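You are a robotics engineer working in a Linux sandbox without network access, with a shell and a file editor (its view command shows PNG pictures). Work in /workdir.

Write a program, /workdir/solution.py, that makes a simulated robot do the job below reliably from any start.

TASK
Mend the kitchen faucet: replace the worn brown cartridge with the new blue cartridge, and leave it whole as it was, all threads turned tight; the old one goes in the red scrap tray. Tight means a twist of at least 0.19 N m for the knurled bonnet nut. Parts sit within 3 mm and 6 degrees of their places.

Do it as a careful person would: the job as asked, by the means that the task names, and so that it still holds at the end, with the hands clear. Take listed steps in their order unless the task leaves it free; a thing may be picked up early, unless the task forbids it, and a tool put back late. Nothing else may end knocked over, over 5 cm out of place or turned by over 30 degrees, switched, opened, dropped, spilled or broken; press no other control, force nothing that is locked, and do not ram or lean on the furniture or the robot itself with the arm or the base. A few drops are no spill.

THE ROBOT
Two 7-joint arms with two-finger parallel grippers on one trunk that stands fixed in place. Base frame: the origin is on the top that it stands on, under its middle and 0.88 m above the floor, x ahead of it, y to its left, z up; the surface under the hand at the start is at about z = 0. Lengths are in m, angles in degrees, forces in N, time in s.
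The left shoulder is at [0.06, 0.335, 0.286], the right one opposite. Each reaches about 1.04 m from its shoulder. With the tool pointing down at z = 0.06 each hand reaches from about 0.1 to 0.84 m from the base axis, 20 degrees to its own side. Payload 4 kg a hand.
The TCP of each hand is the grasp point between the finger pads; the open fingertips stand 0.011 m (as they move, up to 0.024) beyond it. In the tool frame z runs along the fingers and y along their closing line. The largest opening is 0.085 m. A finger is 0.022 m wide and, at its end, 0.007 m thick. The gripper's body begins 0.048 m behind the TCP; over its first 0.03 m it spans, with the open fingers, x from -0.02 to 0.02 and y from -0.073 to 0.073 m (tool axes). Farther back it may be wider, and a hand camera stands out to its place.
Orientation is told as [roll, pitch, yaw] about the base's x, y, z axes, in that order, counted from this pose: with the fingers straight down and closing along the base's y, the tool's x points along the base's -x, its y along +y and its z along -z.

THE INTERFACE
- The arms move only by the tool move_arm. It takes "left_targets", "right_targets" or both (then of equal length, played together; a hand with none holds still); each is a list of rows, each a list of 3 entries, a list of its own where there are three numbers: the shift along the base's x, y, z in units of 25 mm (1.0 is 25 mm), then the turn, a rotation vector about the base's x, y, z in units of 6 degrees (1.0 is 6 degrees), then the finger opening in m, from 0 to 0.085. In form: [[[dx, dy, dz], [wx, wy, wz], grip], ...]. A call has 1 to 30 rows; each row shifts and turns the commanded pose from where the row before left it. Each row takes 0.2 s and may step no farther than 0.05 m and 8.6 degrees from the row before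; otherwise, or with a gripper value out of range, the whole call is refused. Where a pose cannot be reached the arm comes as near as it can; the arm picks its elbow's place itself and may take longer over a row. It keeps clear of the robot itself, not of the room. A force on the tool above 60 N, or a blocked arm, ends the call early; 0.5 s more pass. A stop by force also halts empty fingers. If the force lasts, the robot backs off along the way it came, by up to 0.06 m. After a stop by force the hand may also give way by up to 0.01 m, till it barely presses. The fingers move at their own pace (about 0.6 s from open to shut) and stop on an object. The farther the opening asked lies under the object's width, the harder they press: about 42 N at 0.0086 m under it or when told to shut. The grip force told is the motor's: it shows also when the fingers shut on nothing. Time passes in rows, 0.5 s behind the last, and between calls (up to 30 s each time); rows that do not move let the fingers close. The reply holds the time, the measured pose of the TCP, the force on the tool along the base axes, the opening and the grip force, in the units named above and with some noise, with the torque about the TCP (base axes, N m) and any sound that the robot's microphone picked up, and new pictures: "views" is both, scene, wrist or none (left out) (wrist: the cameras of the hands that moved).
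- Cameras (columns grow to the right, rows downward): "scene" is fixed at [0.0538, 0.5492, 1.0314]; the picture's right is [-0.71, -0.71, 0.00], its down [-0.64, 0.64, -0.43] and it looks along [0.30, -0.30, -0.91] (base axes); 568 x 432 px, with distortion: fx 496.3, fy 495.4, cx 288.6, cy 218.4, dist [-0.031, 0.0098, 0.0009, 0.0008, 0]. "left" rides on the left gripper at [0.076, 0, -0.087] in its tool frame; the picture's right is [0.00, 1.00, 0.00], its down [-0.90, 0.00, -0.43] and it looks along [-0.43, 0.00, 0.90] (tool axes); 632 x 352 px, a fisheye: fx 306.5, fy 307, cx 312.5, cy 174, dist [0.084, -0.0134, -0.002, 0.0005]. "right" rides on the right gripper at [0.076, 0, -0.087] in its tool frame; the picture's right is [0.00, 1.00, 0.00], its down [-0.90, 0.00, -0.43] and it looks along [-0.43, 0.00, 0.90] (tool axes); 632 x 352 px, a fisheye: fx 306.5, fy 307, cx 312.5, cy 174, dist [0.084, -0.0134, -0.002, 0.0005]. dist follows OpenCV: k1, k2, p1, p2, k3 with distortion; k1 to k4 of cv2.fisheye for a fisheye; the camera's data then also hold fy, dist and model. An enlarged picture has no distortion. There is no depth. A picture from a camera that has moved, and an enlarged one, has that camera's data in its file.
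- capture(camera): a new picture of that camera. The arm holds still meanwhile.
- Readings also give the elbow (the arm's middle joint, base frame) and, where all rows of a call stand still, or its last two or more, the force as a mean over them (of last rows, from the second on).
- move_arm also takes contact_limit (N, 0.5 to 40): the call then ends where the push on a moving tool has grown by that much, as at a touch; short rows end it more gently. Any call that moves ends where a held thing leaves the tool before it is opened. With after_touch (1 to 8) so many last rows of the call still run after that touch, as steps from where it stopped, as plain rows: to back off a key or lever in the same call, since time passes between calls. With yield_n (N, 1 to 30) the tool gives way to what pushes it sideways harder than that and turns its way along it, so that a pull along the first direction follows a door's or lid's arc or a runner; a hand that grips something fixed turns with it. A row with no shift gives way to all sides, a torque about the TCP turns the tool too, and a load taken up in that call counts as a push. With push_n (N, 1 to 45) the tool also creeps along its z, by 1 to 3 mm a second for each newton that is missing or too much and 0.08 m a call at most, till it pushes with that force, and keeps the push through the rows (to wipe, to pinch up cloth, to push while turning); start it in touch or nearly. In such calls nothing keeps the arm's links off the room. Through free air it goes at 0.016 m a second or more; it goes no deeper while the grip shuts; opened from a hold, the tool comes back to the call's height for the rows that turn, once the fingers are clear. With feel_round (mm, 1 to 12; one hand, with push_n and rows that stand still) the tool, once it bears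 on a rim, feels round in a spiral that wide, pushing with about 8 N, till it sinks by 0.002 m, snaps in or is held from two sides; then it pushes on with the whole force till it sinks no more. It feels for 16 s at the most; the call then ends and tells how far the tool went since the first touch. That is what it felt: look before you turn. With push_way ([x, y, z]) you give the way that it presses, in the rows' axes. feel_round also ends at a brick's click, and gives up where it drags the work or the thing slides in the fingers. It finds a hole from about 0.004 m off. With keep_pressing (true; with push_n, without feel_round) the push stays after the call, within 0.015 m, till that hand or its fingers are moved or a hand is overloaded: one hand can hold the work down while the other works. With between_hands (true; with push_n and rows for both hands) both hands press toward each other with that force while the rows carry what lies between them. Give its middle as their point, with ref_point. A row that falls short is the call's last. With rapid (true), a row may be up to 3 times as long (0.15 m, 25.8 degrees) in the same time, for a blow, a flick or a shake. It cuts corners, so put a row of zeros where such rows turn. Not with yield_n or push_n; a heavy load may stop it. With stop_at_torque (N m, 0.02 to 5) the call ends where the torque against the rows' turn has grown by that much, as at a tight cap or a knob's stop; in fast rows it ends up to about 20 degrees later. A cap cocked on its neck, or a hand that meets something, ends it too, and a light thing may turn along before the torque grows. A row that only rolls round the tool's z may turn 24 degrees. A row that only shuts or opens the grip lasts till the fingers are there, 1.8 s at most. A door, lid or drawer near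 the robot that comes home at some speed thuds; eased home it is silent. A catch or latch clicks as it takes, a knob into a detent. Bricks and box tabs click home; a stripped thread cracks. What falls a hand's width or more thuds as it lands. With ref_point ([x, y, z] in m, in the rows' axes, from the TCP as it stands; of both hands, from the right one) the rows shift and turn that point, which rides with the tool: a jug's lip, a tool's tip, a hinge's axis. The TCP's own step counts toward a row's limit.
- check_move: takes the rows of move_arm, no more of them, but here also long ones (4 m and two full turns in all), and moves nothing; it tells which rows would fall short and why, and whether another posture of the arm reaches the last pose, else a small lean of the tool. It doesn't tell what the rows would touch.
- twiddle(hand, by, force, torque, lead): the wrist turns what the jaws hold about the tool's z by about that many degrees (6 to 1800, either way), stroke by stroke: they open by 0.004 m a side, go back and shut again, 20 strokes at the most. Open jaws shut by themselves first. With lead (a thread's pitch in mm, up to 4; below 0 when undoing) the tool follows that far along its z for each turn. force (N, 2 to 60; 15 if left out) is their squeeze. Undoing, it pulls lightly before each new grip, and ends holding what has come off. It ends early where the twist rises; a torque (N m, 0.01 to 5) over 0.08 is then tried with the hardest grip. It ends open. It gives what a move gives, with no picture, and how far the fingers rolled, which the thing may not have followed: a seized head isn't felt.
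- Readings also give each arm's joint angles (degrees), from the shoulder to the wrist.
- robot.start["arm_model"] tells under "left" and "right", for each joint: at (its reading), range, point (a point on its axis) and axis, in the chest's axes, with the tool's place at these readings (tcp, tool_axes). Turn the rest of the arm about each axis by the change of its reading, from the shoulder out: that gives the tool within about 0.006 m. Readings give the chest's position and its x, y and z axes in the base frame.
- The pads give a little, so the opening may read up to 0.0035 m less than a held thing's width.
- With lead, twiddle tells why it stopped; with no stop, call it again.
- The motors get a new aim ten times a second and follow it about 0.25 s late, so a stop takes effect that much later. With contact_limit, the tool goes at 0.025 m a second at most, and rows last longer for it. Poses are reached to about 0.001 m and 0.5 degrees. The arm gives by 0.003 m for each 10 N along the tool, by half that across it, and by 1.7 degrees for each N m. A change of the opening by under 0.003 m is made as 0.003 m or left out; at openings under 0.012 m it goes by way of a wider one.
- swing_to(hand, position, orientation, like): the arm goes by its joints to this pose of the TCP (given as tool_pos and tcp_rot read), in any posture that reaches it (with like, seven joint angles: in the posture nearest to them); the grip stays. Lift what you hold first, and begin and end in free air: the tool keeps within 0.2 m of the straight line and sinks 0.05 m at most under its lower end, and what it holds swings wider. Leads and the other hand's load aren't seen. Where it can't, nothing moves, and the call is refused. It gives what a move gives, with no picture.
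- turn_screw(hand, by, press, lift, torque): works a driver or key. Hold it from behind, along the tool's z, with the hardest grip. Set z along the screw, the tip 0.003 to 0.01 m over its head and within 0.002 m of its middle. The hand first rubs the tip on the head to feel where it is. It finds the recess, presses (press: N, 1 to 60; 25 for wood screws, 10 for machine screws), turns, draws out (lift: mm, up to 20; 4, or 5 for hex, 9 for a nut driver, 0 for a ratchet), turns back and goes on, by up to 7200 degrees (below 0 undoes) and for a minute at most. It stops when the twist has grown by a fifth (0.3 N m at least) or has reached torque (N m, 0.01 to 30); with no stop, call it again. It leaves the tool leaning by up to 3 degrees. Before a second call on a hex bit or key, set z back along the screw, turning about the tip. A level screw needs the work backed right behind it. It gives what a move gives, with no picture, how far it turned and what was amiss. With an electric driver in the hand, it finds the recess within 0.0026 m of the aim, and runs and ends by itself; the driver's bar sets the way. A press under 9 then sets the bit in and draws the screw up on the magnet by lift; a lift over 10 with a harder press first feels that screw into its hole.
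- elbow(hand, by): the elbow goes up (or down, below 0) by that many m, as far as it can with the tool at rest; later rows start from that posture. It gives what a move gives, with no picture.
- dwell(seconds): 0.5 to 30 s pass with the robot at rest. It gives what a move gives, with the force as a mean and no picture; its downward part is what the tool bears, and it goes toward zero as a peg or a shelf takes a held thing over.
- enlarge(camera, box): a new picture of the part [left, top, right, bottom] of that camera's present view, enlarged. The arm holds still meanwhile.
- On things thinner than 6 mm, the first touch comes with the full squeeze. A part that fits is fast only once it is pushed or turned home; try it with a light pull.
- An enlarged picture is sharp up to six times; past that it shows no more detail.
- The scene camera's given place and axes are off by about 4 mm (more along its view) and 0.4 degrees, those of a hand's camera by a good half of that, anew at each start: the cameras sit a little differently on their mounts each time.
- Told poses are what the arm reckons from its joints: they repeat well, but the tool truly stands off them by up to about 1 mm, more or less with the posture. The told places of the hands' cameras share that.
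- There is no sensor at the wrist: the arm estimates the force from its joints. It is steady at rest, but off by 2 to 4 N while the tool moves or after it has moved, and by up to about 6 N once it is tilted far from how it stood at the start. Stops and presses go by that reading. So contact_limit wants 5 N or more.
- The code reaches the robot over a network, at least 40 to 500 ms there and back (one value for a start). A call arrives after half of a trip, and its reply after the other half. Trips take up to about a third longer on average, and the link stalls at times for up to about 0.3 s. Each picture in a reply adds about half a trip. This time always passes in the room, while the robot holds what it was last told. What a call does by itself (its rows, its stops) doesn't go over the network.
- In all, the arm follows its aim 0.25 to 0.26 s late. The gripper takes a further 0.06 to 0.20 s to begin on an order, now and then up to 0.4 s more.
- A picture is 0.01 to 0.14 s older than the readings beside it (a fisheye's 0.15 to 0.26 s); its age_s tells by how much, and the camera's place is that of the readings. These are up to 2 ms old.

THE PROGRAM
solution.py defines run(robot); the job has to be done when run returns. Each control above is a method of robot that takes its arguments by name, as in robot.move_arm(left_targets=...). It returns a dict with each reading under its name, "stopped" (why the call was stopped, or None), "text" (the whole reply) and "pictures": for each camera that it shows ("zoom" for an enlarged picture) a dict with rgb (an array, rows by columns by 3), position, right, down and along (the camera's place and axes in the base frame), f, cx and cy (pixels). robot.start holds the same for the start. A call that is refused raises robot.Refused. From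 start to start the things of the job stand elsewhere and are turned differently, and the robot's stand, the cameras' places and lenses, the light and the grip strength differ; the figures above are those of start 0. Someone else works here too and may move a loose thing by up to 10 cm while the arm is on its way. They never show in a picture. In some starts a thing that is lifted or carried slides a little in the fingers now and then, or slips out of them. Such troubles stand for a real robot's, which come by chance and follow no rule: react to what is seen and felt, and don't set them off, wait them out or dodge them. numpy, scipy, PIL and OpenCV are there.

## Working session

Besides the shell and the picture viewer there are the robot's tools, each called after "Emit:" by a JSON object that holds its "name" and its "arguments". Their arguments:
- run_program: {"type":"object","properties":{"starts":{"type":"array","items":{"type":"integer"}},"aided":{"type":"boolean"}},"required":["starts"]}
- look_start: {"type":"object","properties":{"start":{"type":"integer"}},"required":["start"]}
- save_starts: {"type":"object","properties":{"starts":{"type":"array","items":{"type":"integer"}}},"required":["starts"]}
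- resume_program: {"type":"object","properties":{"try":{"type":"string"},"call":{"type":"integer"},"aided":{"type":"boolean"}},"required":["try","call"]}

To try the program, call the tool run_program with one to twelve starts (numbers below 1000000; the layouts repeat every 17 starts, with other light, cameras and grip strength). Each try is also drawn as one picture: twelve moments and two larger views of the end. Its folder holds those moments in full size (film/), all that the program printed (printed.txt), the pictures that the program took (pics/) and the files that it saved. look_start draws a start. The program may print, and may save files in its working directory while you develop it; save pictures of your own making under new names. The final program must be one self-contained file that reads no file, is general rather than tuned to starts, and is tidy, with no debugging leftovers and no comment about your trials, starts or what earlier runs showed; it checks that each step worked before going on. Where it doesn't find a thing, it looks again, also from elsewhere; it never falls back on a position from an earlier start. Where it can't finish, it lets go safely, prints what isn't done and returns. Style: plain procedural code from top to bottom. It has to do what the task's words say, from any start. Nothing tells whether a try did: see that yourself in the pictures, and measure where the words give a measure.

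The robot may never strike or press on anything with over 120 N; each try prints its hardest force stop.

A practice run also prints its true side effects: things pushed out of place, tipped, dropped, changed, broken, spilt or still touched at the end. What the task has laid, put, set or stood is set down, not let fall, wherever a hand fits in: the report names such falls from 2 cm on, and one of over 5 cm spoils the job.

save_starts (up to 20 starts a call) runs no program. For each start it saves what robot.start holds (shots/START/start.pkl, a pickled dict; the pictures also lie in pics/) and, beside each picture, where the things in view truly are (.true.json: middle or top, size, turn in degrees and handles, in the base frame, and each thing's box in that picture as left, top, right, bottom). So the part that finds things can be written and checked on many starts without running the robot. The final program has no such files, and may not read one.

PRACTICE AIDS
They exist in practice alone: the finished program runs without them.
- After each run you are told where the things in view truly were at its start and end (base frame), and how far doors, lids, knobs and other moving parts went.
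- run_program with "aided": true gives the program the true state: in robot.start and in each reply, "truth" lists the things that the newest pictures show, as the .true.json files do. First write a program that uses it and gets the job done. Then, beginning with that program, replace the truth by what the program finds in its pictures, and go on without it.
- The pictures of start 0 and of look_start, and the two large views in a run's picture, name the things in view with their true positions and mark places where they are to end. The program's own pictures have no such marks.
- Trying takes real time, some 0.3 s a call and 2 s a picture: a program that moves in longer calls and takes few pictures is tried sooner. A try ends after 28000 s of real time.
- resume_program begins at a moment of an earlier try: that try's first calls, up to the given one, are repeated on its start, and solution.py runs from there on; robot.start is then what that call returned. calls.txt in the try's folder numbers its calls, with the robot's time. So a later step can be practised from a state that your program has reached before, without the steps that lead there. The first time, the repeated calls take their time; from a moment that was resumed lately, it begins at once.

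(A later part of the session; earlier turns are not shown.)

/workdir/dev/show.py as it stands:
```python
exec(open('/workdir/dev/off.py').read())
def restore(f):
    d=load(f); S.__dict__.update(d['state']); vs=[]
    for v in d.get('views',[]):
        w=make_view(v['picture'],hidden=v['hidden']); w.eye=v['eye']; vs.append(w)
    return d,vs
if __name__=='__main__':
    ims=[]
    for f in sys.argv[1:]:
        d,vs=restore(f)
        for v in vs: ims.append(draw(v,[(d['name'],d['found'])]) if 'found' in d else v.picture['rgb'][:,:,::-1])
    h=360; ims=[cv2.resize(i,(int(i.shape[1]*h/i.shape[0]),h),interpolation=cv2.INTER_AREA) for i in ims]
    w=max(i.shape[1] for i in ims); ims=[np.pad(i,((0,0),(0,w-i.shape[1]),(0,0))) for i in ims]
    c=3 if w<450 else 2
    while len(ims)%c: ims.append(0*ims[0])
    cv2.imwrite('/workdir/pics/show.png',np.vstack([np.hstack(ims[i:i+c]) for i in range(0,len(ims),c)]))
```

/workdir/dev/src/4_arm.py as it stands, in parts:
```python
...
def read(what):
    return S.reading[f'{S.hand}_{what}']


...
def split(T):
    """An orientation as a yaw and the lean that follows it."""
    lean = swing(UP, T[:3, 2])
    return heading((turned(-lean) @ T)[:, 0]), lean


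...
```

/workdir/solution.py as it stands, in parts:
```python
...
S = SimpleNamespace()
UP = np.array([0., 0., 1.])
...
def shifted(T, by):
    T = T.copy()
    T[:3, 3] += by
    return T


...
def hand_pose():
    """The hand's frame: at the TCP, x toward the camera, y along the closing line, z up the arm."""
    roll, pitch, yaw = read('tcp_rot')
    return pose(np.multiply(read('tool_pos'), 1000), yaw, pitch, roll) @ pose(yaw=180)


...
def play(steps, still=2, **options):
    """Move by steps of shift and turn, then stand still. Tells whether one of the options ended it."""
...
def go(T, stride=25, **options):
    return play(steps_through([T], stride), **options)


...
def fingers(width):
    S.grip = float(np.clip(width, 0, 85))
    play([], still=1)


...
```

```bash
cd /workdir && sed -n '60,90p' runs/021_start214/log.txt | cut -c1-210; python3 dev/show.py runs/021_start214/d00[345]_ident_lever.pkl
```

```text
  75  174.1     at [ 23.  235.6 219.3] y-0.3 t0.1 j [-8. 28. 19. 88. -9. 66. 43.] roll -34 0.1s
  78  180.8     at [ 26.  285.2 219.6] y115.2 t0.1 j [ -7.  33.  30.  82. -17.  70. -63.] roll 77 0.1s
  79  180.8      fit lever 0.54 [ 69.5 209.5  21.8] y141.8 t19.8 TRUE [ 96.9 187.5  27. ] tilt 24 n13 v3
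  79  180.8      fit lever 0.63 [ 68.3 212.   24.5] y140.4 t24.6 TRUE [ 96.9 187.5  27. ] tilt 24 n7 v3
  79  180.8     identified lever 0.63 [ 68.3 212.   24.5] y140.4 t24.6 14s
  79  180.8     dump 3 ident_lever
  79  180.8   plan 0.3s ('hand', '[ 71.  209.5  50.6] y-54.2 t5.7', 'w', 38, 56, False)
  79  180.8   come_to <lever w38 [ 7.4 -2.  25.2]> 56
  81  203.3    at [ 68.6 214.8 105. ] y-54.2 t5.4 j [-29.  41. -17.  89.   8.  53.  79.] roll -91 0.2s
  82  203.3     fit lever 0.78 [ 68.1 212.   23.7] y140.8 t24.6 TRUE [ 96.9 187.5  27. ] tilt 24 n1 v1
  82  203.3    DROP fake lever [ 68.1 212.   23.7] y140.8 t24.6
  82  203.3    !! Mishap fake | hand [ 68.6 214.8 105. ] y-54.2 t5.4 w56.0 None
  82  203.3   review lever
  84  210.5    at [ -43.3 -143.1  220. ] y-0.0 t0.2 j [ 21.  12. -14. 111.   3.  57. -22.] roll 19 0.2s
  85  210.5     fit new 0.82 [ -89.8 -141.7   14.9] y-95.7 t0.3 err [-0.2  1.  -0.1] y0.2 n1 v1
  86  211.7    inspect lever [ 73.1 206.   40.8]
  87  216.8     at [ 52.  160.8 219.8] y-114.7 t0.2 j [-27.  28. -24.  89.  12.  65. 129.] roll -139 0.1s
  89  221.9     at [ 43.7 205.4 220.7] y-0.4 t0.3 j [-14.  27.   3.  87.  -2.  66.  32.] roll -29 0.1s
  91  227.1     at [ 52.9 251.  220.4] y115.3 t0.4 j [ -2.  33.  30.  81. -18.  70. -67.] roll 82 0.1s
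  92  227.1      fit lever 0.44 [ 71.6 208.9  44.1] y-155.8 t169.5 TRUE [ 96.9 187.5  27. ] tilt 24 n11 v3
  92  227.1      fit lever 0.43 [ 71.6 209.2  47.8] y179.9 t169.7 TRUE [ 96.9 187.5  27. ] tilt 24 n7 v3
  92  227.1     identified lever 0.43 [ 71.6 209.2  47.8] y179.9 t169.7 13s
  92  227.1     dump 4 ident_lever
  94  249.4     at [ 46.2 156.9 220.3] y-115.0 t0.3 j [-28.  27. -26.  91.  13.  65. 128.] roll -139 0.3s
  96  254.5     at [  6.1 205.4 220.3] y-0.1 t0.4 j [-18.  23.   1.  94.  -1.  63.  33.] roll -32 0.1s
  98  259.7     at [ 47.7 255.5 219.8] y115.3 t0.2 j [ -3.  33.  30.  81. -17.  70. -67.] roll 81 0.2s
  99  259.7      fit lever 0.41 [ 71.6 208.4  43.8] y-18.5 t172.1 TRUE [ 96.9 187.5  27. ] tilt 24 n11 v3
  99  259.7      fit lever 0.41 [ 71.6 208.5  43.7] y-18.9 t171.9 TRUE [ 96.9 187.5  27. ] tilt 24 n7 v3
  99  259.7     identified lever 0.41 [ 71.6 208.5  43.7] y-18.9 t171.9 13s
  99  259.7     dump 5 ident_lever
  99  259.7    survey
```

View /workdir/pics/show.png

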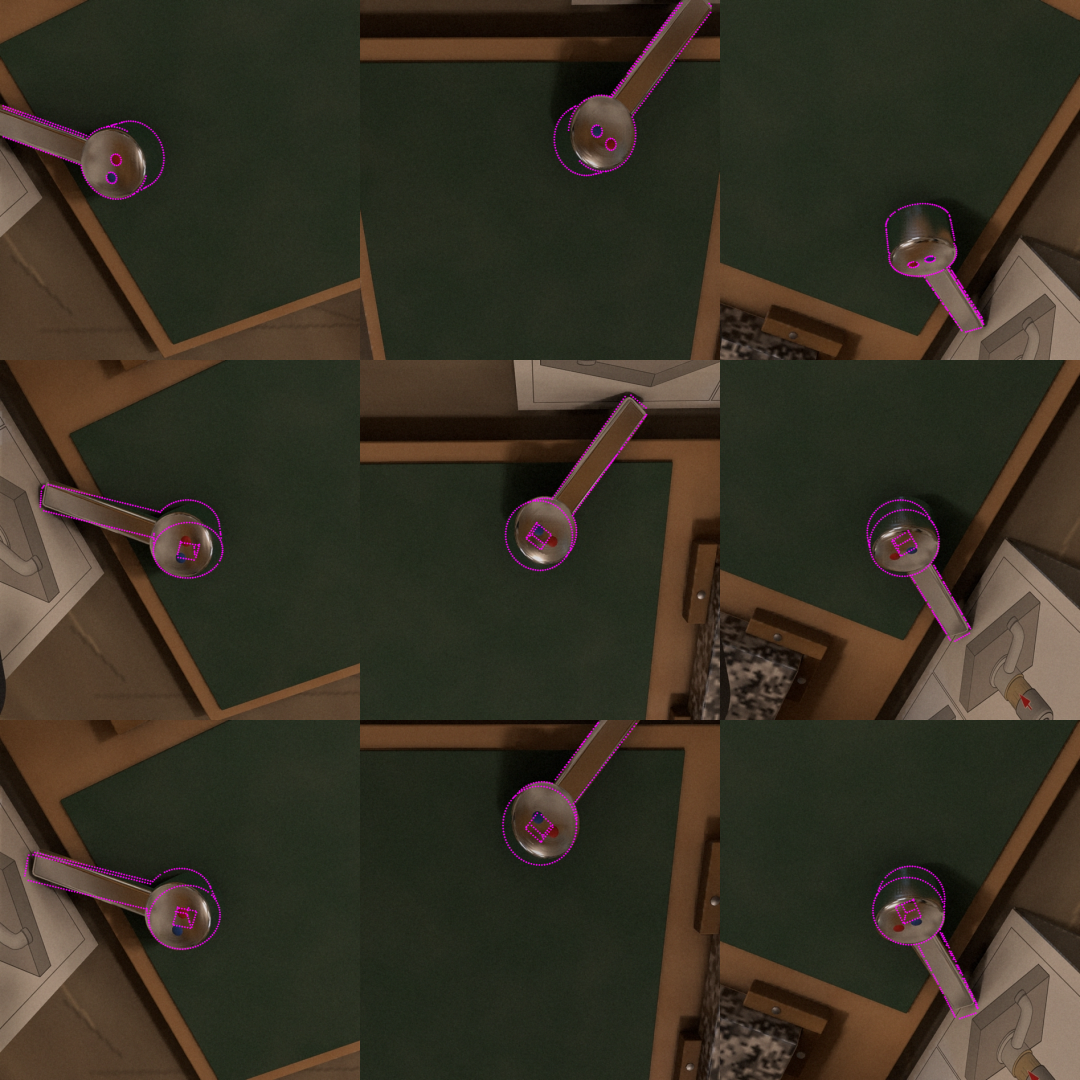

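```bash
cd /workdir && grep -H "DROP old\|DROP tipped old\|worn cartridge slipped" runs/*/log.txt | cut -c1-190; echo; python3 - <<'E'
import glob,re
for f in sorted(glob.glob('/workdir/runs/*/log.txt')):
    L=open(f).read().split('\n')
    for i,l in enumerate(L):
        if '!!' in l and 'slipped' in l and not any('DROP' in x for x in L[i-2:i]):
            ctx=[x.split()[2] for x in L[max(0,i-12):i] if len(x.split())>2 and x.split()[2] in('take','insert','set_down','unscrew','hold','at')]
            print(f[14:27],re.sub(' +',' ',l)[:150],ctx[-3:])
E
cat runs/021_start215/printed.txt | head -12
```

```text
runs/018_start102/log.txt: 169  379.4     DROP old [ -2.7 -89.2  81. ] y-0.4 t0.6
runs/018_start102/log.txt: 170  380.8      !! Mishap the worn cartridge slipped out of the fingers | hand [ -1.1 -89.  147.9] y-0.1 t0.1 w0.0 None
runs/019_start201/log.txt: 174  374.3     DROP tipped old [  -9.8 -233.2   69. ] y-77.4 t45.5
runs/019_start204/log.txt: 198  455.4     DROP old [ -11.  -289.3   57.7] y-0.3 t0.3
runs/019_start204/log.txt: 199  456.8      !! Mishap the worn cartridge slipped out of the fingers | hand [ -10.1 -289.4  124.8] y-0.1 t0.6 w0.0 None
runs/020_start212/log.txt: 166  392.4     DROP tipped old [  16.6 -190.1   72. ] y-110.4 t50.3
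runs/021_start215/log.txt: 183  411.0     DROP old [  -8.6 -265.4  101.8] y0.4 t0.1
runs/021_start215/log.txt: 184  412.3      !! Mishap the worn cartridge slipped out of the fingers | hand [  -7.5 -265.6  168.8] y0.0 t0.4 w0.0 None
runs/021_start217/log.txt: 185  413.3     DROP tipped old [ -90.4 -262.8   73.5] y-50.7 t51.9

016_start5/lo  131 281.0 !! Mishap the bonnet nut slipped out of the fingers | hand [ 0.7 7.2 203.8] y126.8 t0.1 w0.0 stopped in row 4 (left hand): the held thing l ['unscrew', 'hold', 'set_down']
016_start5/lo  252 524.8 !! Mishap the new cartridge slipped out of the fingers | hand [ 42. -157.4 104. ] y-10.0 t10.6 w10.0 stopped in row 8 (left hand): the held ['take', 'hold', 'set_down']
016_start9/lo  61 142.2 !! Mishap the lever slipped out of the fingers | hand [ 45.8 262.5 86.2] y-0.0 t0.1 w0.0 stopped in row 15 (left hand): the held thing left  ['take', 'hold', 'set_down']
018_start102/  348 932.5 !! Mishap the new cartridge slipped out of the fingers | hand [ 26.7 -78.6 144.3] y0.6 t0.2 w0.0 stopped in row 7 (left hand): the held thi ['take', 'hold', 'insert']
020_start209/  336 793.6 !! Mishap the dome cover slipped out of the fingers | hand [ 37.7 165. 114.3] y-0.1 t0.2 w0.8 stopped in row 6 (left hand): the held thing  ['take', 'hold', 'insert']
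021_start206/  95 238.3 !! Mishap the dome cover slipped out of the fingers | hand [ 8.1 28.1 206.1] y-0.1 t0.2 w0.0 stopped in row 6 (left hand): the held thing le ['take', 'hold', 'set_down']
021_start206/  613 1361.2 !! Mishap the dome cover slipped out of the fingers | hand [ 44.9 194.6 151. ] y-0.0 t0.3 w0.0 stopped in row 7 (left hand): the held thin ['take', 'hold', 'insert']
021_start206/  805 1880.0 !! Mishap the dome cover slipped out of the fingers | hand [ 51.9 247.6 137.7] y-56.3 t44.2 w0.0 stopped in row 12 (left hand): the held t ['take', 'hold', 'set_down']
021_start208/  201 491.9 !! Mishap the pressure ring slipped out of the fingers | hand [-49.5 164.7 80.7] y-0.0 t2.0 w12.4 stopped in row 4 (right hand): the held t ['set_down', 'at', 'hold']
Trying anew: fake.
Trying anew: the worn cartridge slipped out of the fingers.
Trying anew: dropped.
Trying anew: fake.
Trying anew: dropped.
Trying anew: fake.
The faucet is mended.
```

```bash
cd /workdir && for s in 206 208 216 218 219; do echo == $s; grep -n "DROP\|!!\|identified\|make_room\|shove\|out of reach" runs/021_start$s/log.txt | grep -v "Mishap fake\|Mishap dropped" | sed 's/  */ /g' | cut -c1-130 | head -60; done; tail -12 runs/021_start217/log.txt | cut -c1-180
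```

```text
== 206
37: 56 130.3 identified new 0.75 [ 56.6 -155.1 14.7] y145.4 t0.2 13s
44: 59 150.8 DROP fake lever [ -0.1 -0.1 137.1] y0.3 t0.1
55: 69 173.9 identified lever 0.73 [ 0. -0.2 137.8] y0.0 t0.2 13s
90: 95 238.3 !! Mishap the dome cover slipped out of the fingers | hand [ 8.1 28.1 206.1] y-0.1 t0.2 w0.0 stopped in row 6 (left h
102: 107 269.1 identified dome 0.71 [-0.7 -0.7 86. ] y-0.1 t0.1 6s
109: 114 295.1 identified dome 0.66 [-0.1 -0.3 86.6] y-0.2 t0.9 5s
137: 136 343.5 DROP fake nut [ 0.8 0.1 89.6] y0.0 t0.2
152: 151 379.2 identified nut 0.80 [ 0.1 0.1 88.5] y-0.5 t0.2 6s
174: 206 521.6 DROP tipped nut [ 23.4 109.2 65. ] y83.1 t44.0
189: 221 556.0 identified nut 0.23 [ 25.3 139.8 60.5] y-78.1 t88.1 6s
205: 250 627.3 identified nut 0.82 [143.4 167.7 33.3] y120.6 t81.3 5s
213: 257 643.3 DROP fake nut [142.3 167.4 33.3] y120.3 t81.5
228: 273 678.9 identified nut 0.78 [143.4 167.7 33.1] y120.7 t81.2 5s
254: 299 738.4 identified nut 0.78 [ 24.1 165.9 16.2] y-0.1 t0.1 5s
261: 302 750.8 DROP fake ring [ 1. 0.1 119.2] y-0.0 t0.0
278: 318 787.6 identified ring 0.72 [ -0.3 0.3 118. ] y-0.4 t0.6 4s
377: 407 960.2 DROP tipped nut [ 22.1 132.7 78.3] y113.3 t42.1
392: 422 996.9 identified nut 0.79 [ 23.4 149.4 41.8] y117.6 t90.2 5s
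418: 447 1054.2 identified nut 0.78 [ 9.6 165.7 16.7] y0.0 t0.2 5s
514: 613 1361.2 !! Mishap the dome cover slipped out of the fingers | hand [ 44.9 194.6 151. ] y-0.0 t0.3 w0.0 stopped in row 7 (l
526: 626 1392.8 identified dome 0.22 [ 50.2 213.5 36.4] y76.3 t90.2 4s
541: 649 1450.7 identified dome 0.56 [ 54.6 236.2 16.9] y0.0 t0.4 4s
554: 661 1480.9 DROP tipped dome [ 69.5 143. 65.3] y127.9 t43.5
567: 675 1515.5 identified dome 0.23 [ 35. 170.4 44.6] y-81.2 t95.2 4s
582: 698 1575.0 identified dome 0.48 [-19.5 155. 45.1] y-52.7 t93.4 4s
589: 706 1600.4 identified dome 0.45 [-19.4 155.1 45.4] y-53.4 t92.9 4s
597: 713 1624.8 identified dome 0.45 [-19.3 155.4 45.5] y-53.7 t94.3 4s
604: 721 1651.5 identified dome 0.46 [-19.5 155.6 44.8] y-54.0 t93.2 4s
612: 729 1677.3 identified dome 0.31 [ 59.2 -299.2 60.6] y-179.8 t86.6 4s
620: 737 1702.5 identified dome 0.21 [ 68.8 -109.4 40.5] y1.0 t89.6 4s
628: 745 1728.2 identified dome 0.46 [-19.9 155. 45. ] y-52.6 t93.3 4s
635: 753 1754.6 identified dome 0.45 [-19.6 155.3 45.1] y-53.4 t93.0 4s
643: 761 1780.3 identified dome 0.36 [ 0.4 1. 81.3] y0.0 t0.9 5s
673: 791 1844.0 identified dome 0.80 [ 54.4 247.3 65.9] y115.0 t179.8 6s
689: 805 1880.0 !! Mishap the dome cover slipped out of the fingers | hand [ 51.9 247.6 137.7] y-56.3 t44.2 w0.0 stopped in row 12
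701: 821 1915.0 identified dome 0.46 [ 18.7 228.5 39.9] y124.7 t82.6 4s
708: 829 1935.7 identified dome 0.59 [ -7.2 265. 44.6] y-53.3 t89.6 5s
734: 860 2000.8 identified dome 0.55 [ 54.5 241. 17.3] y0.1 t0.5 5s
== 208
37: 55 129.1 identified new 0.75 [ 36.3 -150.1 14.9] y173.8 t0.0 13s
46: 61 154.8 DROP fake lever [ 0.2 0.2 137.8] y0.3 t0.3
57: 72 180.4 identified lever 0.70 [ 0.2 0.1 137.9] y0.1 t0.3 12s
140: 171 421.9 DROP ring [ -5.9 20.2 169.7] y-0.0 t0.8
141: 172 423.8 !! Mishap the pressure ring slipped out of the fingers | hand [ -5.9 20.2 195. ] y0.2 t0.3 w0.0 None
157: 188 461.6 identified ring 0.76 [ -0.9 -0.4 118.1] y-0.4 t1.7 4s
175: 201 491.9 !! Mishap the pressure ring slipped out of the fingers | hand [-49.5 164.7 80.7] y-0.0 t2.0 w12.4 stopped in row 4 
191: 218 528.8 identified ring 0.70 [-50.6 162.3 16.8] y-0.3 t0.7 3s
229: 250 597.9 DROP new [ 1. -0.3 115.6] y0.1 t0.2
230: 251 599.4 !! Mishap the new cartridge slipped out of the fingers | hand [ 0.2 -1.3 181.7] y59.8 t0.5 w0.0 None
249: 269 641.1 identified new 0.74 [ 0.6 -4.1 96.4] y13.2 t31.8 13s
255: 273 660.6 DROP fake new [ 0.7 -4.2 96.6] y13.1 t31.8
275: 292 703.5 identified new 0.74 [ 0.7 -4.4 96.4] y12.8 t31.7 12s
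281: 296 722.8 DROP fake new [ 0.5 -4. 96.6] y12.9 t31.8
301: 315 766.2 identified new 0.72 [ 0.7 -4. 96.3] y13.3 t31.7 13s
323: 337 817.4 DROP fake new [ 0.3 0.1 79.1] y-0.3 t0.3
343: 356 861.8 identified new 0.75 [ 0.4 -0.3 78.5] y0.2 t0.1 13s
357: 366 894.4 DROP ring [-39.9 130.2 101.5] y-0.5 t0.4
358: 367 895.8 !! Mishap the pressure ring slipped out of the fingers | hand [-38.5 130.6 127.2] y-0.4 t0.8 w0.0 None
375: 388 948.8 identified ring 0.75 [-45.5 145.4 17.3] y-0.2 t0.3 3s
== 216
37: 51 120.0 identified new 0.67 [ 82.2 -55.9 14.8] y-94.2 t0.2 12s
44: 54 139.8 DROP fake lever [ 0. 0.2 137. ] y0.1 t0.0
55: 64 162.2 identified lever 0.71 [ -0. -0.1 138. ] y-0.1 t0.1 13s
104: 102 249.1 DROP fake nut [ 1. 0.1 90.1] y-0.0 t0.3
119: 117 283.9 identified nut 0.79 [-0.1 0.1 88.9] y-0.7 t0.1 7s
141: 170 424.2 DROP nut [ 24.7 165.2 101.2] y0.6 t0.1
142: 171 425.8 !! Mishap the bonnet nut slipped out of the fingers | hand [ 24.3 164.4 135.6] y0.2 t0.2 w0.0 None
156: 185 457.2 identified nut 0.79 [ 20.9 151.2 16.5] y-0.3 t0.0 5s
229: 246 579.7 DROP fake ring [-49.9 164.9 18. ] y-0.2 t0.0
246: 262 616.7 identified ring 0.70 [-51. 165. 16.8] y-0.1 t1.9 3s
252: 265 626.3 DROP fake ring [-50.3 165. 17.5] y-0.1 t1.9
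269: 281 663.3 identified ring 0.70 [-51.1 164.9 16.9] y-0.0 t1.4 3s
303: 313 725.9 DROP tipped nut [ 49.5 135.5 80.2] y-18.1 t44.3
318: 329 761.8 identified nut 0.77 [ 59.8 142.7 16.3] y-0.2 t0.0 5s
== 218
37: 52 114.5 identified new 0.79 [ -97.2 -177.8 15.2] y130.7 t0.0 13s
53: 64 152.2 DROP tipped lever [ 51.5 311. 86.7] y148.2 t45.0
64: 76 178.4 identified lever 0.26 [ 10.2 345. 17.9] y178.7 t14.6 14s
79: 99 242.1 identified lever 0.64 [ 94. 312.2 35.4] y138.7 t91.0 14s
92: 111 281.4 identified lever 0.57 [ 94.8 312.2 32.7] y132.3 t91.3 13s
119: 141 344.0 identified lever 0.68 [ 45.5 322.6 17. ] y68.4 t0.6 14s
141: 158 387.6 DROP fake dome [ 69.6 224.9 17. ] y-0.1 t0.1
154: 170 415.1 identified dome 0.66 [ 68.9 225.3 17.4] y-0.2 t0.1 5s
270: 304 674.5 DROP fake ring [ 0.2 0.8 117.8] y-0.0 t0.4
287: 320 709.0 identified ring 0.78 [ -0.1 1.2 118.1] y-0.2 t1.1 4s
361: 454 951.9 DROP fake dome [ 69.6 225. 17.7] y-0.2 t0.3
374: 468 983.2 identified dome 0.66 [ 68.9 225.2 17.1] y-0.2 t0.1 4s
403: 494 1034.1 DROP fake lever [ 45.5 322.5 17.2] y68.5 t0.3
414: 509 1064.5 identified lever 0.66 [ 45.6 322.8 17.5] y68.5 t1.1 12s
== 219
37: 53 118.9 identified new 0.76 [ 91.8 -12.9 15. ] y-151.4 t0.3 13s
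102: 135 320.1 DROP nut [ 25. 165.4 101.6] y0.0 t0.2
103: 136 321.8 !! Mishap the bonnet nut slipped out of the fingers | hand [ 23.8 165.9 135.9] y0.1 t0.3 w0.0 None
117: 150 352.4 identified nut 0.66 [ 21.9 149.3 17.3] y0.0 t0.2 6s
144: 169 394.1 DROP fake old [ 0.5 0. 79.1] y-0.1 t0.0
164: 187 431.2 identified old 0.66 [ 0.4 0.1 78.7] y0.3 t0.2 13s
282: 339 749.6 DROP fake nut [ 0.8 0.4 88.9] y-0.0 t0.1
296: 353 784.3 identified nut 0.76 [ 0.8 0.2 88.5] y-0.5 t0.2 7s
356: 428 921.1 DROP fake lever [ 0.7 0.1 143.4] y0.1 t1.0
367: 438 944.8 identified lever 0.74 [ 1.7 0.1 145. ] y-0.2 t2.0 11s
 550 1180.2    play {'push_n': 45} False [  1.6   0.3 191.2] y0.1 t0.0 F [-6.7, -2.2, 45.2] M [-0.17, 0.72, 0.07] []
 556 1189.5    go-> True [ -0.3  -0.1 191.2] y-0.4 t0.0 aim [  0.   -0.  178.4] y0.0 t0.0 F [1.5, 0.6, 1.3] held 
 557 1192.5    play {'push_n': 45} False [  0.    0.2 190.8] y-0.4 t0.2 F [-7.2, -1.7, 44.9] M [-0.3, 0.65, 0.0] []
 564 1202.8    go-> True [ -0.4   0.4 191.5] y0.0 t0.2 aim [  0.   -0.  178.4] y0.0 t0.0 F [0.7, -0.1, 1.2] held 
 565 1205.9    play {'push_n': 45} False [  0.    0.3 191. ] y0.1 t0.2 F [-8.6, -0.4, 44.6] M [-0.26, 0.62, 0.07] []
 574 1217.3    fit lever 0.81 [  0.4   0.1 137.3] y0.2 t0.6 err [ 0.4 -0.4 -2.2] y-0.2 n1 v1
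 574 1217.3  persist scrap old
 576 1223.2   at [  21.6 -291.2  220.3] y0.1 t0.2 j [-10.  25.  30.  93. -13.  65.  51.] roll 38 0.1s
 577 1223.2   spot_tray 0.70 [  -8.9 -292.     0. ] y179.4 t0.0
 578 1223.2    fit old 0.75 [ -42.6 -288.    39.4] y179.2 t89.9 TRUE [  -5.2 -287.    38. ] tilt 90 n1 v1
 578 1223.2  withdraw
 580 1229.1  end cpu 149
```

```bash
cd /workdir && grep -n "persist put_on nut" runs/021_start217/log.txt; awk '/persist put_on nut/{p=1} p' runs/021_start217/log.txt | grep -v "n3 v1\| at \[" | sed 's/  */ /g' | cut -c1-200; grep -c snap runs/02*/log.txt
```

```text
379: 406  905.4  persist put_on nut
 406 905.4 persist put_on nut
 406 905.4 plan 0.4s ('hand', '[ 24.8 164.9 50.9] y-0.3 t0.2', 'w', 50, 68, True)
 406 905.4 come_to <nut w50 [ 0. 0. 34.4]> 68
 409 910.8 fit nut 0.84 [ 25.3 165.2 16.8] y-0.3 t0.3 err [ 1.5 0. -0.2] y0.0 n1 v1
 411 915.1 go-> False [ 24.9 165.2 50.8] y-0.4 t0.3 aim [ 25.4 165.2 51.2] y-0.3 t0.3 F [0.0, 0.9, 1.4] held 
 412 915.1 fit nut 0.82 [ 25.6 165.1 17.2] y-0.3 t0.4 err [ 1.8 -0.1 0.2] y0.0 n1 v1
 412 915.1 take <nut w50 [ 0. 0. 34.4]>
 415 919.3 fit nut 0.81 [ 25.9 165. 37.7] y-0.3 t0.4 err [ 1.1 -0. 0.7] y0.0 n1 v1
 415 919.3 hold [ 0.2 -0.2 -33.5] t0.1 w49.2
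 415 919.3 insert
 417 924.4 fit nut 0.84 [ -0.1 -0.3 168.9] y0.2 t0.1 err [ 1.1 -0.3 -0.1] y0.0 n1 v1
 417 924.4 hold [ 0.7 -0.1 -33.9] t0.1 w49.2
 421 932.2 go-> True [ 0.2 0.3 127.9] y-0.4 t0.2 aim [ -0.8 0.1 118.9] y-0.0 t0.1 F [1.2, 0.5, -1.8] held [ 1.1 0.1 94. ] y-0.3 t0.1
 422 933.8 play {'push_n': 12} False [ 0.2 0.2 127.9] y-0.4 t0.2 F [-0.1, 1.2, 9.9] M [-0.12, 0.12, 0.09] []
 422 933.8 let_go
 425 937.7 fit nut 0.89 [ 0.6 0.2 94. ] y-0.0 t0.1 err [ 0.8 0.3 -0. ] y0.0 n1 v1
 425 937.7 tighten
 428 944.5 go-> False [ -0.4 -0.3 126.8] y0.1 t0.1 aim [ 0. -0. 126.4] y0.0 t0.0 F [0.0, -0.5, 1.1] held 
 432 958.1 play {'stop_at_torque': 0.25} False [ 0.2 0.6 125.8] y-92.4 t0.1 F [1.6, 2.2, 0.1] M [-0.09, 0.04, 0.19] []
 436 972.3 play {'stop_at_torque': 0.25} False [ 0. 0.4 125.4] y-92.1 t0.1 F [3.1, 2.0, -1.5] M [-0.32, -0.05, 0.16] []
 440 987.9 play {'stop_at_torque': 0.25} False [ -0.1 -0.2 125.3] y-92.1 t0.2 F [1.2, 0.3, -1.8] M [-0.27, 0.01, 0.03] []
 444 1002.4 play {'stop_at_torque': 0.25} False [ -0.2 0.3 125. ] y-92.0 t0.1 F [3.4, 2.2, -2.7] M [-0.14, 0.01, 0.27] []
 449 1019.0 play {'stop_at_torque': 0.25} False [ 0. -0.2 125.9] y-92.3 t0.1 F [1.7, -0.7, 1.0] M [0.0, 0.2, 0.0] []
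 454 1033.9 play {'stop_at_torque': 0.25} True [ 0.1 -0.3 125.8] y-14.5 t0.4 F [0.4, 0.6, 1.6] M [-0.24, -0.01, -0.08] ['stopped in row 16 (right hand): the torque grew by the amount asked; the comman
 456 1036.5 twist 0.12
 459 1040.5 twist 0.21
 461 1042.8 twist 0.25
 463 1045.1 twist 0.3
 465 1047.3 twist 0.23
 467 1049.5 twist 0.41
 469 1051.8 twist 0.46
 471 1054.0 twist 0.45
 473 1056.2 twist 0.44
 475 1058.5 twist 0.47
 477 1060.8 twist 0.79
 478 1062.2 twist 0.76
 480 1064.7 twist 0.05
 486 1074.3 play {'stop_at_torque': 0.25} True [ -0.1 0.5 126.9] y96.6 t0.2 F [1.2, 0.0, 1.8] M [-0.25, 0.1, -0.28] ['stopped in row 2 (right hand): the torque grew by the amount asked; the commanded 
 488 1076.9 twist 0.0
 491 1080.9 twist 0.29
 493 1083.1 twist 0.31
 495 1085.4 twist 0.31
 497 1087.6 twist 0.21
 499 1089.8 twist 0.52
 500 1091.2 twist 0.47
 502 1093.7 twist -0.16
 506 1099.1 fit nut 0.89 [ 0.5 0.1 88.8] y-0.0 t0.2 err [ 0.7 0.2 -1.2] y0.0 n1 v1
 506 1099.1 persist put_on dome
 506 1099.1 plan 0.4s ('hand', '[ 53.5 239.7 50.7] y0.1 t0.4', 'w', 56, 74, True)
 506 1099.1 come_to <dome w56 [ 0. 0. 36.2]> 74
 509 1105.1 fit dome 0.68 [ 54.2 240. 16.2] y0.1 t0.4 err [ 1.3 -0. -1.3] y0.0 n1 v1
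 511 1109.6 go-> False [ 54.5 239.4 52.1] y0.1 t0.4 aim [ 54. 239.9 52.3] y0.1 t0.4 F [1.2, 0.8, 0.4] held 
 512 1109.6 fit dome 0.77 [ 54.9 240. 17.2] y0.1 t0.3 err [ 1.9 0. -0.3] y0.0 n1 v1
 512 1109.6 take <dome w56 [ 0. 0. 36.2]>
 515 1113.8 fit dome 0.81 [ 54.8 239.7 37. ] y0.1 t0.1 err [ 1.8 -0.3 0.5] y0.0 n1 v1
 515 1113.8 hold [ -0.2 0. -34.9] t0.6 w55.9
 515 1113.8 insert
 517 1119.2 fit dome 0.78 [ -0.4 -0.3 170.2] y-0.0 t0.7 err [ 1.8 -0.5 0.7] y0.0 n1 v1
 517 1119.2 hold [ -0.2 -0.2 -34.8] t0.6 w55.9
 521 1127.4 go-> True [ 0.5 0.8 122. ] y0.0 t0.5 aim [ -0.1 0.1 116.8] y0.0 t0.6 F [1.3, -0.5, 1.5] held [ 0.6 0.7 87.2] y-0.0 t0.0
 522 1129.0 play {'push_n': 12} False [ 1.1 0.8 121.8] y0.0 t0.6 F [0.2, 1.3, 8.1] M [-0.51, 0.16, 0.1] []
 523 1131.6 play {'push_n': 20} False [ 1.3 0.7 121.7] y0.0 t0.8 F [-1.8, 1.4, 19.9] M [-0.46, 0.33, 0.2] []
 523 1131.6 let_go
 526 1135.2 fit dome 0.67 [ 0.6 0.2 85.3] y-0.0 t0.6 err [ 0.7 -0.7 -2.2] y0.0 n1 v1
 526 1135.2 persist put_on lever
 526 1135.2 plan 0.4s ('hand', '[ 54.3 314.7 43.3] y-0.3 t0.4', 'w', 38, 56, True)
 526 1135.2 come_to <lever w38 [ 0. 0. 27.2]> 56
 529 1141.8 fit lever 0.78 [ 54.5 314.9 16.2] y-0.2 t0.4 err [ 0.5 0.7 -1.3] y-0.6 n1 v1
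 531 1146.3 go-> False [ 54.3 315.3 42.8] y-0.1 t0.3 aim [ 54.3 315. 43.4] y-0.2 t0.4 F [0.9, 1.6, 0.4] held 
 532 1146.3 fit lever 0.78 [ 55. 314.7 17. ] y-0.0 t0.3 err [ 1.1 0.6 -0.5] y-0.4 n1 v1
 532 1146.3 take <lever w38 [ 0. 0. 27.2]>
 535 1150.8 fit lever 0.71 [ 55.2 314.8 37.8] y0.1 t0.4 err [ 1.2 -0.3 1.3] y-0.3 n1 v1
 535 1150.8 hold [ 0.6 -0. -25. ] t0.7 w37.9
 535 1150.8 insert
 537 1156.8 fit lever 0.74 [ -0.3 -0. 169.7] y0.2 t0.2 err [ 1.7 -0.8 1.2] y-0.2 n1 v1
 537 1156.8 hold [ 0.6 0.1 -25.2] t0.9 w37.9
 541 1162.4 go-> True [ -0.6 0.1 174.8] y-0.4 t1.1 aim [ -1. -0. 157.4] y-0.3 t0.9 F [0.3, 0.5, -1.3] held [ 0.5 0. 149.6] y-0.1 t0.2
 542 1164.0 play {'push_n': 12} False [ 0.2 0.2 174.8] y-0.3 t1.3 F [-2.0, 0.0, 9.0] M [-0.02, -0.06, 0.11] []
 543 1166.7 play {'push_n': 20} False [ 0.8 0.3 172.7] y-0.4 t1.4 F [-3.4, -0.2, 18.0] M [-0.33, 0.1, 0.07] []
 543 1166.7 let_go
 546 1170.7 fit lever 0.82 [ 0.5 0.5 145.7] y0.2 t1.4 err [0.5 0. 0.2] y-0.2 n1 v1
 546 1170.7 press_lever
 549 1177.2 go-> True [ 1.5 0.5 199.2] y0.1 t0.2 aim [ 0. -0. 178.4] y0.0 t0.0 F [0.2, -0.1, 1.8] held 
 550 1180.2 play {'push_n': 45} False [ 1.6 0.3 191.2] y0.1 t0.0 F [-6.7, -2.2, 45.2] M [-0.17, 0.72, 0.07] []
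 556 1189.5 go-> True [ -0.3 -0.1 191.2] y-0.4 t0.0 aim [ 0. -0. 178.4] y0.0 t0.0 F [1.5, 0.6, 1.3] held 
 557 1192.5 play {'push_n': 45} False [ 0. 0.2 190.8] y-0.4 t0.2 F [-7.2, -1.7, 44.9] M [-0.3, 0.65, 0.0] []
 564 1202.8 go-> True [ -0.4 0.4 191.5] y0.0 t0.2 aim [ 0. -0. 178.4] y0.0 t0.0 F [0.7, -0.1, 1.2] held 
 565 1205.9 play {'push_n': 45} False [ 0. 0.3 191. ] y0.1 t0.2 F [-8.6, -0.4, 44.6] M [-0.26, 0.62, 0.07] []
 574 1217.3 fit lever 0.81 [ 0.4 0.1 137.3] y0.2 t0.6 err [ 0.4 -0.4 -2.2] y-0.2 n1 v1
 574 1217.3 persist scrap old
 577 1223.2 spot_tray 0.70 [ -8.9 -292. 0. ] y179.4 t0.0
 578 1223.2 fit old 0.75 [ -42.6 -288. 39.4] y179.2 t89.9 TRUE [ -5.2 -287. 38. ] tilt 90 n1 v1
 578 1223.2 withdraw
 580 1229.1 end cpu 149
runs/020_start200/log.txt:1
runs/020_start206/log.txt:0
runs/020_start208/log.txt:0
runs/020_start209/log.txt:2
runs/020_start210/log.txt:1
runs/020_start211/log.txt:1
runs/020_start212/log.txt:1
runs/020_start213/log.txt:1
runs/021_start206/log.txt:1
runs/021_start208/log.txt:2
runs/021_start214/log.txt:0
runs/021_start215/log.txt:2
runs/021_start216/log.txt:1
runs/021_start217/log.txt:0
runs/021_start218/log.txt:1
runs/021_start219/log.txt:2
```

```bash
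cd /workdir && sed -n '548,575p' runs/021_start217/calls.txt | cut -c1-200; python3 - <<'E'
import glob,re
for f in sorted(glob.glob('/workdir/runs/*/log.txt')):
    L=open(f).read().split('\n')
    k=[i for i,l in enumerate(L) if l.endswith('press_lever')]
    if not k: continue
    i=k[-1]; out=[]
    for l in L[i-5:]:
        l=re.sub(' +',' ',l).replace('[ ','[')
        if 'persist' in l: break
        m=re.search(r"(\d+) [\d.]+ play \{'push_n': (\d+)\}.*?\[(.*?)\].*F \[(.*?)\]",l)
        if m and m[2]!='12': out.append('#%s P%s z%s F%s'%(m[1][-2:],m[2],m[3].split()[2],[round(float(x)) for x in m[4].split(',')]))
        m=re.search(r"(\d+) [\d.]+ SOUND",l)
        if m: out.append('SNAP#'+m[1][-2:])
        m=re.search(r"fit lever [\d.]+ \[(.*?)\](.*err \[(.*?)\])?",l)
        if m: z=float(m[1].split()[2]); out.append('fit%.1f/%s'%(z,'%.1f'%(z-float(m[3].split()[2])) if m[3] else ''))
    print(f[14:26],*out)
E
```

```text
548 1174.6 s move_arm
549 1177.2 s move_arm
550 1180.2 s move_arm
551 1181.6 s move_arm
552 1183.0 s move_arm
553 1184.5 s move_arm
554 1186.1 s move_arm
555 1187.5 s move_arm
556 1189.5 s move_arm
557 1192.5 s move_arm
558 1193.9 s move_arm
559 1195.4 s move_arm
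560 1196.8 s move_arm
561 1198.2 s move_arm
562 1199.7 s move_arm
563 1201.1 s move_arm
564 1202.8 s move_arm
565 1205.9 s move_arm
566 1207.3 s move_arm
567 1208.7 s move_arm
568 1210.1 s move_arm
569 1211.6 s move_arm
570 1213.0 s move_arm
571 1214.4 s move_arm
572 1215.8 s move_arm
573 1217.3 s move_arm
574 1217.5 s enlarge
575 1218.6 s move_arm
012_start2/l #07 P22 z170.8 F[0, 3, 19] fit145.5/141.5 #14 P45 z189.6 F[-11, 0, 45] fit139.6/138.5
013_start0/l #55 P20 z170.4 F[-1, -1, 18] fit141.1/143.5 SNAP#62 #62 P45 z189.9 F[-10, -6, 45] fit135.3/138.5
013_start11/ #45 P20 z170.1 F[-4, 0, 16] fit142.5/140.5 SNAP#52 #52 P45 z189.9 F[-13, -6, 46] fit139.2/138.5
013_start7/l #39 P20 z167.4 F[-3, -2, 18] fit139.6/139.5 SNAP#46 #46 P45 z189.7 F[-10, -2, 44] fit139.0/138.5
016_start1/l #76 P20 z172.8 F[-3, 2, 17] fit144.0/144.5 SNAP#83 #83 P45 z189.7 F[-8, 0, 46] fit136.6/138.5
016_start15/ #69 P20 z171.3 F[-5, 0, 18] fit144.1/143.5 SNAP#76 #76 P45 z189.6 F[-11, -4, 45] fit136.9/138.5
016_start3/l #17 P20 z171. F[-5, -3, 19] fit144.1/144.5 #24 P45 z191.1 F[-7, -3, 44] fit138.2/139.5
016_start4/l #21 P20 z174.9 F[-3, -3, 18] fit149.0/148.5 #28 P45 z191. F[-10, -7, 46] fit138.8/139.5
016_start5/l #80 P20 z169.1 F[-3, -2, 18] fit140.6/141.5 SNAP#87 #87 P45 z189.6 F[-6, -8, 45] fit137.6/138.5
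016_start8/l #49 P20 z165.5 F[-6, -2, 18] fit138.5/139.5 SNAP#56 #56 P45 z189.7 F[-11, -5, 45] fit136.9/137.5
016_start9/l #01 P20 z176.3 F[-2, 0, 17] fit147.0/148.5 #08 P45 z190.7 F[-10, 1, 46] fit138.0/139.5
018_start101 #35 P20 z165.7 F[-4, -2, 18] fit138.0/139.5 SNAP#42 #42 P45 z189.4 F[-10, -6, 46] fit137.3/137.5
018_start102 #37 P20 z165.9 F[-6, -1, 18] fit138.9/138.5 SNAP#44 #44 P45 z189.6 F[-11, -2, 45] fit137.1/138.5
018_start108 SNAP#14 #14 P20 z164.6 F[-2, 0, 21] fit136.8/137.5 #21 P45 z189.6 F[-10, -2, 45] fit136.7/137.5
018_start112 #93 P20 z171.6 F[-4, 2, 17] fit144.2/144.5 SNAP#00 #00 P45 z189.8 F[-12, 4, 46] fit136.7/138.5
018_start114 #58 P20 z172.3 F[-3, 0, 18] fit143.9/144.5 #65 P45 z190.7 F[-9, -1, 46] SNAP#69 fit136.4/138.5
020_start200 #57 P20 z173.7 F[-1, -2, 17] fit147.1/146.5 #64 P45 z191. F[-9, -2, 45] SNAP#68 fit136.3/138.5
020_start209 #43 P20 z171. F[-1, -3, 18] fit144.8/145.5 SNAP#50 #50 P45 z189.6 F[-5, -9, 44] fit137.0/138.5
020_start210 #84 P20 z172. F[-4, -2, 18] fit143.7/144.5 #91 P45 z190.7 F[-10, -1, 44] #97 P45 z190.7 F[-11, -2, 46] SNAP#02 fit136.4/138.5
020_start211 #19 P20 z172.2 F[-4, -1, 19] fit145.0/144.5 #26 P45 z190.5 F[-9, -3, 44] SNAP#30 fit136.6/138.5
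020_start212 #65 P20 z165.7 F[-4, -3, 15] fit138.7/139.5 #72 P45 z190.7 F[-11, -4, 45] SNAP#74 fit136.8/138.5
020_start213 #49 P20 z172. F[-2, -1, 19] fit144.3/144.5 #56 P45 z190.4 F[-6, 0, 44] #64 P45 z190.3 F[-8, -1, 45] #73 P45 z190.5 F[-8, 1, 44] SNAP#79 fit135.4/138.5
021_start206 #98 P20 z166.2 F[-2, 1, 14] fit139.8/139.5 #05 P45 z190.5 F[-8, -1, 45] SNAP#06 fit136.8/138.5
021_start208 #62 P20 z168.6 F[-2, -3, 18] fit141.1/142.5 SNAP#69 #69 P45 z189.8 F[-8, -6, 47] fit136.8/138.5
021_start215 #16 P20 z165.3 F[-5, -1, 20] fit137.8/138.5 SNAP#23 #23 P45 z189.6 F[-13, -4, 45] fit136.5/138.5
021_start216 #93 P20 z175.4 F[-2, -2, 18] fit148.0/147.5 #00 P45 z190.6 F[-6, -3, 44] #08 P45 z190.6 F[-9, 0, 44] #17 P45 z190.5 F[-10, -2, 45] SNAP#23 fit135.2/138.5
021_start217 #43 P20 z172.7 F[-3, 0, 18] fit145.7/145.5 #50 P45 z191.2 F[-7, -2, 45] #57 P45 z190.8 F[-7, -2, 45] #65 P45 z191. F[-9, 0, 45] fit137.3/139.5
021_start218 #27 P20 z170.5 F[-4, 0, 18] fit142.9/143.5 #34 P45 z190.6 F[-8, 1, 45] SNAP#35 fit137.1/138.5
021_start219 fit145.0/144.5 fit145.0/144.5 SNAP#42 #42 P45 z189.8 F[-12, 1, 45] fit136.3/138.5
```

```bash
cd /workdir && cat dev/src/*.py > solution.py && cat >> solution.py <<'E'

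def run(robot):
    S.__dict__.update(robot=robot, reading=robot.start, held=None, snapped=False, bumps=0, hand='right', grip=54)
    def say(t): print(t, hand_pose()[:3,3].round(1), read('contact_force'), read('moment'), S.reading.get('heard'))
    say('begin'); fingers(0)
    go(shifted(hand_pose(), -UP*50), 4, contact_limit=8); say('touch')
    for n in (20, 25, 30, 35, 40, 45):
        play([], still=10, push_n=n); say('push %d'%n)
        for k in range(2):
            if S.snapped: break
            f=np.array(read('contact_force'))
            play([(0.15*f[0],0.15*f[1],0,0,0,0)], still=5, push_n=n); say(' null')
        if S.snapped: break
    go(shifted(hand_pose(), UP*40))
E
```

```text
(no output)
```

Emit:
{"name": "resume_program", "arguments": {"try": "021_start217", "call": 546, "aided": true}}

```text
start 217: the program ran to its end; ended at 1213 s after 21 calls; force stops 0; side effects: none; picture: runs/022_start217/film.png
truly, at the start (base frame, m): new blue cartridge middle [0.441, -0.454, 0.053], turned 62.0 degrees; dome cover middle [0.389, -0.274, 0.112], turned -82.0 degrees; lever handle middle [0.355, -0.278, 0.155], turned -82.0 degrees; red scrap tray top [0.417, -0.562, 0.019], turned -82.0 degrees; stud finder middle [0.608, 0.087, 0.376], turned -172.0 degrees; moisture meter middle [0.618, -0.033, 0.373], turned -172.0 degrees; stud finder button middle [0.623, 0.089, 0.395], slid to -0.0 (shut 0.0, open 0.003); voltage pen middle [0.635, -0.132, 0.37], turned -172.0 degrees; outlet tester middle [0.655, -0.492, 0.377], turned -82.0 degrees; line laser middle [0.667, -0.36, 0.408], turned -172.0 degrees; voltage pen button middle [0.682, -0.126, 0.383], slid to -0.0 (shut 0.0, open 0.003); line laser switch middle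 [0.677, -0.358, 0.463], turned to -25.0 degrees (shut -25.0, open 25.0); laser measure middle [0.65, -0.231, 0.374], turned -172.0 degrees; wedges drawer middle [0.586, 0.294, 0.385], slid to 0.0 (shut 0.0, open 0.133); spares drawer middle [0.586, 0.294, 0.307], slid to 0.0 (shut 0.0, open 0.133); laser measure button middle [0.666, -0.229, 0.391], slid to -0.0 (shut 0.0, open 0.003)
truly, at the end (base frame, m): new blue cartridge middle [0.387, -0.274, 0.117], turned -82.0 degrees; dome cover middle [0.39, -0.273, 0.112], turned -83.0 degrees; lever handle middle [0.355, -0.279, 0.156], turned -82.0 degrees; worn brown cartridge middle [0.422, -0.559, 0.038], turned 97.0 degrees; red scrap tray top [0.417, -0.565, 0.019], turned -81.0 degrees; faucet body middle [0.342, -0.28, 0.058], turned -83.0 degrees; faucet job board middle [0.379, -0.275, 0.015], turned -82.0 degrees; faucet leaflet middle [0.621, -0.184, 0.133], turned -84.0 degrees; laser measure middle [0.65, -0.231, 0.374], turned -172.0 degrees; brads drawer middle [0.569, 0.424, 0.307], slid to -0.0 (shut 0.0, open 0.133); laser measure button middle [0.666, -0.229, 0.391], slid to -0.0 (shut 0.0, open 0.003); voltage pen middle [0.635, -0.132, 0.37], turned -172.0 degrees; red scrap tray middle [0.417, -0.565, 0.029], turned -81.0 degrees; line laser middle [0.667, -0.36, 0.408], turned -172.0 degrees; wedges drawer middle [0.586, 0.294, 0.385], slid to 0.0 (shut 0.0, open 0.133); voltage pen button middle [0.682, -0.126, 0.383], slid to -0.0 (shut 0.0, open 0.003)
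truly, parts that move: stud finder button slides from 0 (shut) to 3 (open) mm: -0 at the start, -0 to -0 on the way, -0 at the end; voltage pen button slides from 0 (shut) to 3 (open) mm: -0 at the start, -0 to -0 on the way, -0 at the end; line laser switch turns from -25 (shut) to 25 (open) degrees: -25 at the start, -25 to -25 on the way, -25 at the end; wedges drawer slides from 0 (shut) to 133 (open) mm: 0 at the start, 0 to 0 on the way, 0 at the end; spares drawer slides from 0 (shut) to 133 (open) mm: 0 at the start, 0 to 0 on the way, 0 at the end; laser measure button slides from 0 (shut) to 3 (open) mm: -0 at the start, -0 to -0 on the way, -0 at the end; brads drawer slides from 0 (shut) to 133 (open) mm: -0 at the start, -0 to -0 on the way, -0 at the end; sander switch turns from -25 (shut) to 25 (open) degrees: -25 at the start, -25 to -25 on the way, -25 at the end
begin [ 387.4 -274.1  219.5] [1.7, -0.6, -0.7] [-0.03, 0.25, 0.02] None
touch [ 388.2 -273.7  199.1] [0.1, 0.5, 1.3] [-0.2, -0.09, 0.07] None
push 20 [ 388.7 -273.5  197.2] [-1.6, -1.6, 20.9] [-0.09, 0.26, 0.18] None
 null [ 388.9 -273.8  197.2] [-1.8, -0.6, 18.7] [-0.07, 0.24, 0.19] None
 null [ 388.6 -274.   197.2] [-0.4, 0.6, 18.8] [-0.2, 0.15, 0.16] None
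push 25 [ 388.6 -273.7  197. ] [-1.7, -0.2, 25.2] [-0.26, 0.18, 0.14] None
 null [ 388.6 -273.7  197. ] [-1.7, -0.2, 25.1] [-0.23, 0.16, 0.12] None
 null [ 388.6 -273.6  197. ] [-1.5, -0.4, 25.2] [-0.25, 0.19, 0.11] None
push 30 [ 388.3 -273.9  191.3] [-3.6, -0.1, 29.8] [-0.18, 0.35, 0.17] None
 null [ 388.2 -273.7  191.3] [-2.8, -1.0, 29.8] [-0.21, 0.35, 0.15] None
 null [ 388.2 -273.7  191.3] [-2.7, -1.0, 29.7] [-0.22, 0.36, 0.17] None
push 35 [ 388.4 -273.8  191.1] [-3.8, -1.5, 34.5] [-0.23, 0.43, 0.16] None
 null [ 388.3 -273.9  191.1] [-2.9, -0.5, 36.1] [-0.2, 0.38, 0.17] None
 null [ 388.3 -273.9  191.1] [-2.8, -0.5, 36.1] [-0.19, 0.4, 0.15] None
push 40 [ 388.4 -273.9  191. ] [-4.0, -0.6, 40.8] [-0.2, 0.44, 0.16] None
 null [ 388.2 -274.1  191. ] [-2.6, 0.6, 40.4] [-0.22, 0.38, 0.16] None
 null [ 388.1 -273.8  191. ] [-1.8, -0.7, 40.2] [-0.27, 0.37, 0.15] None
push 45 [ 388.2 -273.8  190.9] [-3.0, -1.0, 44.9] [-0.25, 0.4, 0.15] None
 null [ 388.2 -273.8  190.9] [-3.0, -1.0, 44.8] [-0.24, 0.38, 0.16] None
 null [ 388.  -274.   190.9] [-2.0, 0.1, 44.6] [-0.23, 0.33, 0.14] None
```

```bash
cd /workdir && cat dev/src/*.py > solution.py && cat >> solution.py <<'E'

def run(robot):
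    S.__dict__.update(robot=robot, reading=robot.start, held=None, snapped=False, bumps=0, hand='right', grip=54)
    def say(t): print(t, hand_pose()[:3,3].round(1), read('contact_force'), read('moment'), S.reading.get('heard'))
    say('begin'); fingers(0)
    go(shifted(hand_pose(), -UP*50), 4, contact_limit=8); say('touch')
    play([], still=12, push_n=45); say('push')
    for d in ((-1.5,0,0),(-1.5,0,0),(3,0,0),(0,2,0),(0,-4,0),(0,2,0),(0,0,4),(0,0,-8),(0,0,4),(1.5,0,0)):
        play([(d[0],d[1],0,0,0,d[2])], still=4, push_n=45); say(str(d))
        if S.snapped: break
    go(shifted(hand_pose(), UP*40))
E
```

```text
(no output)
```

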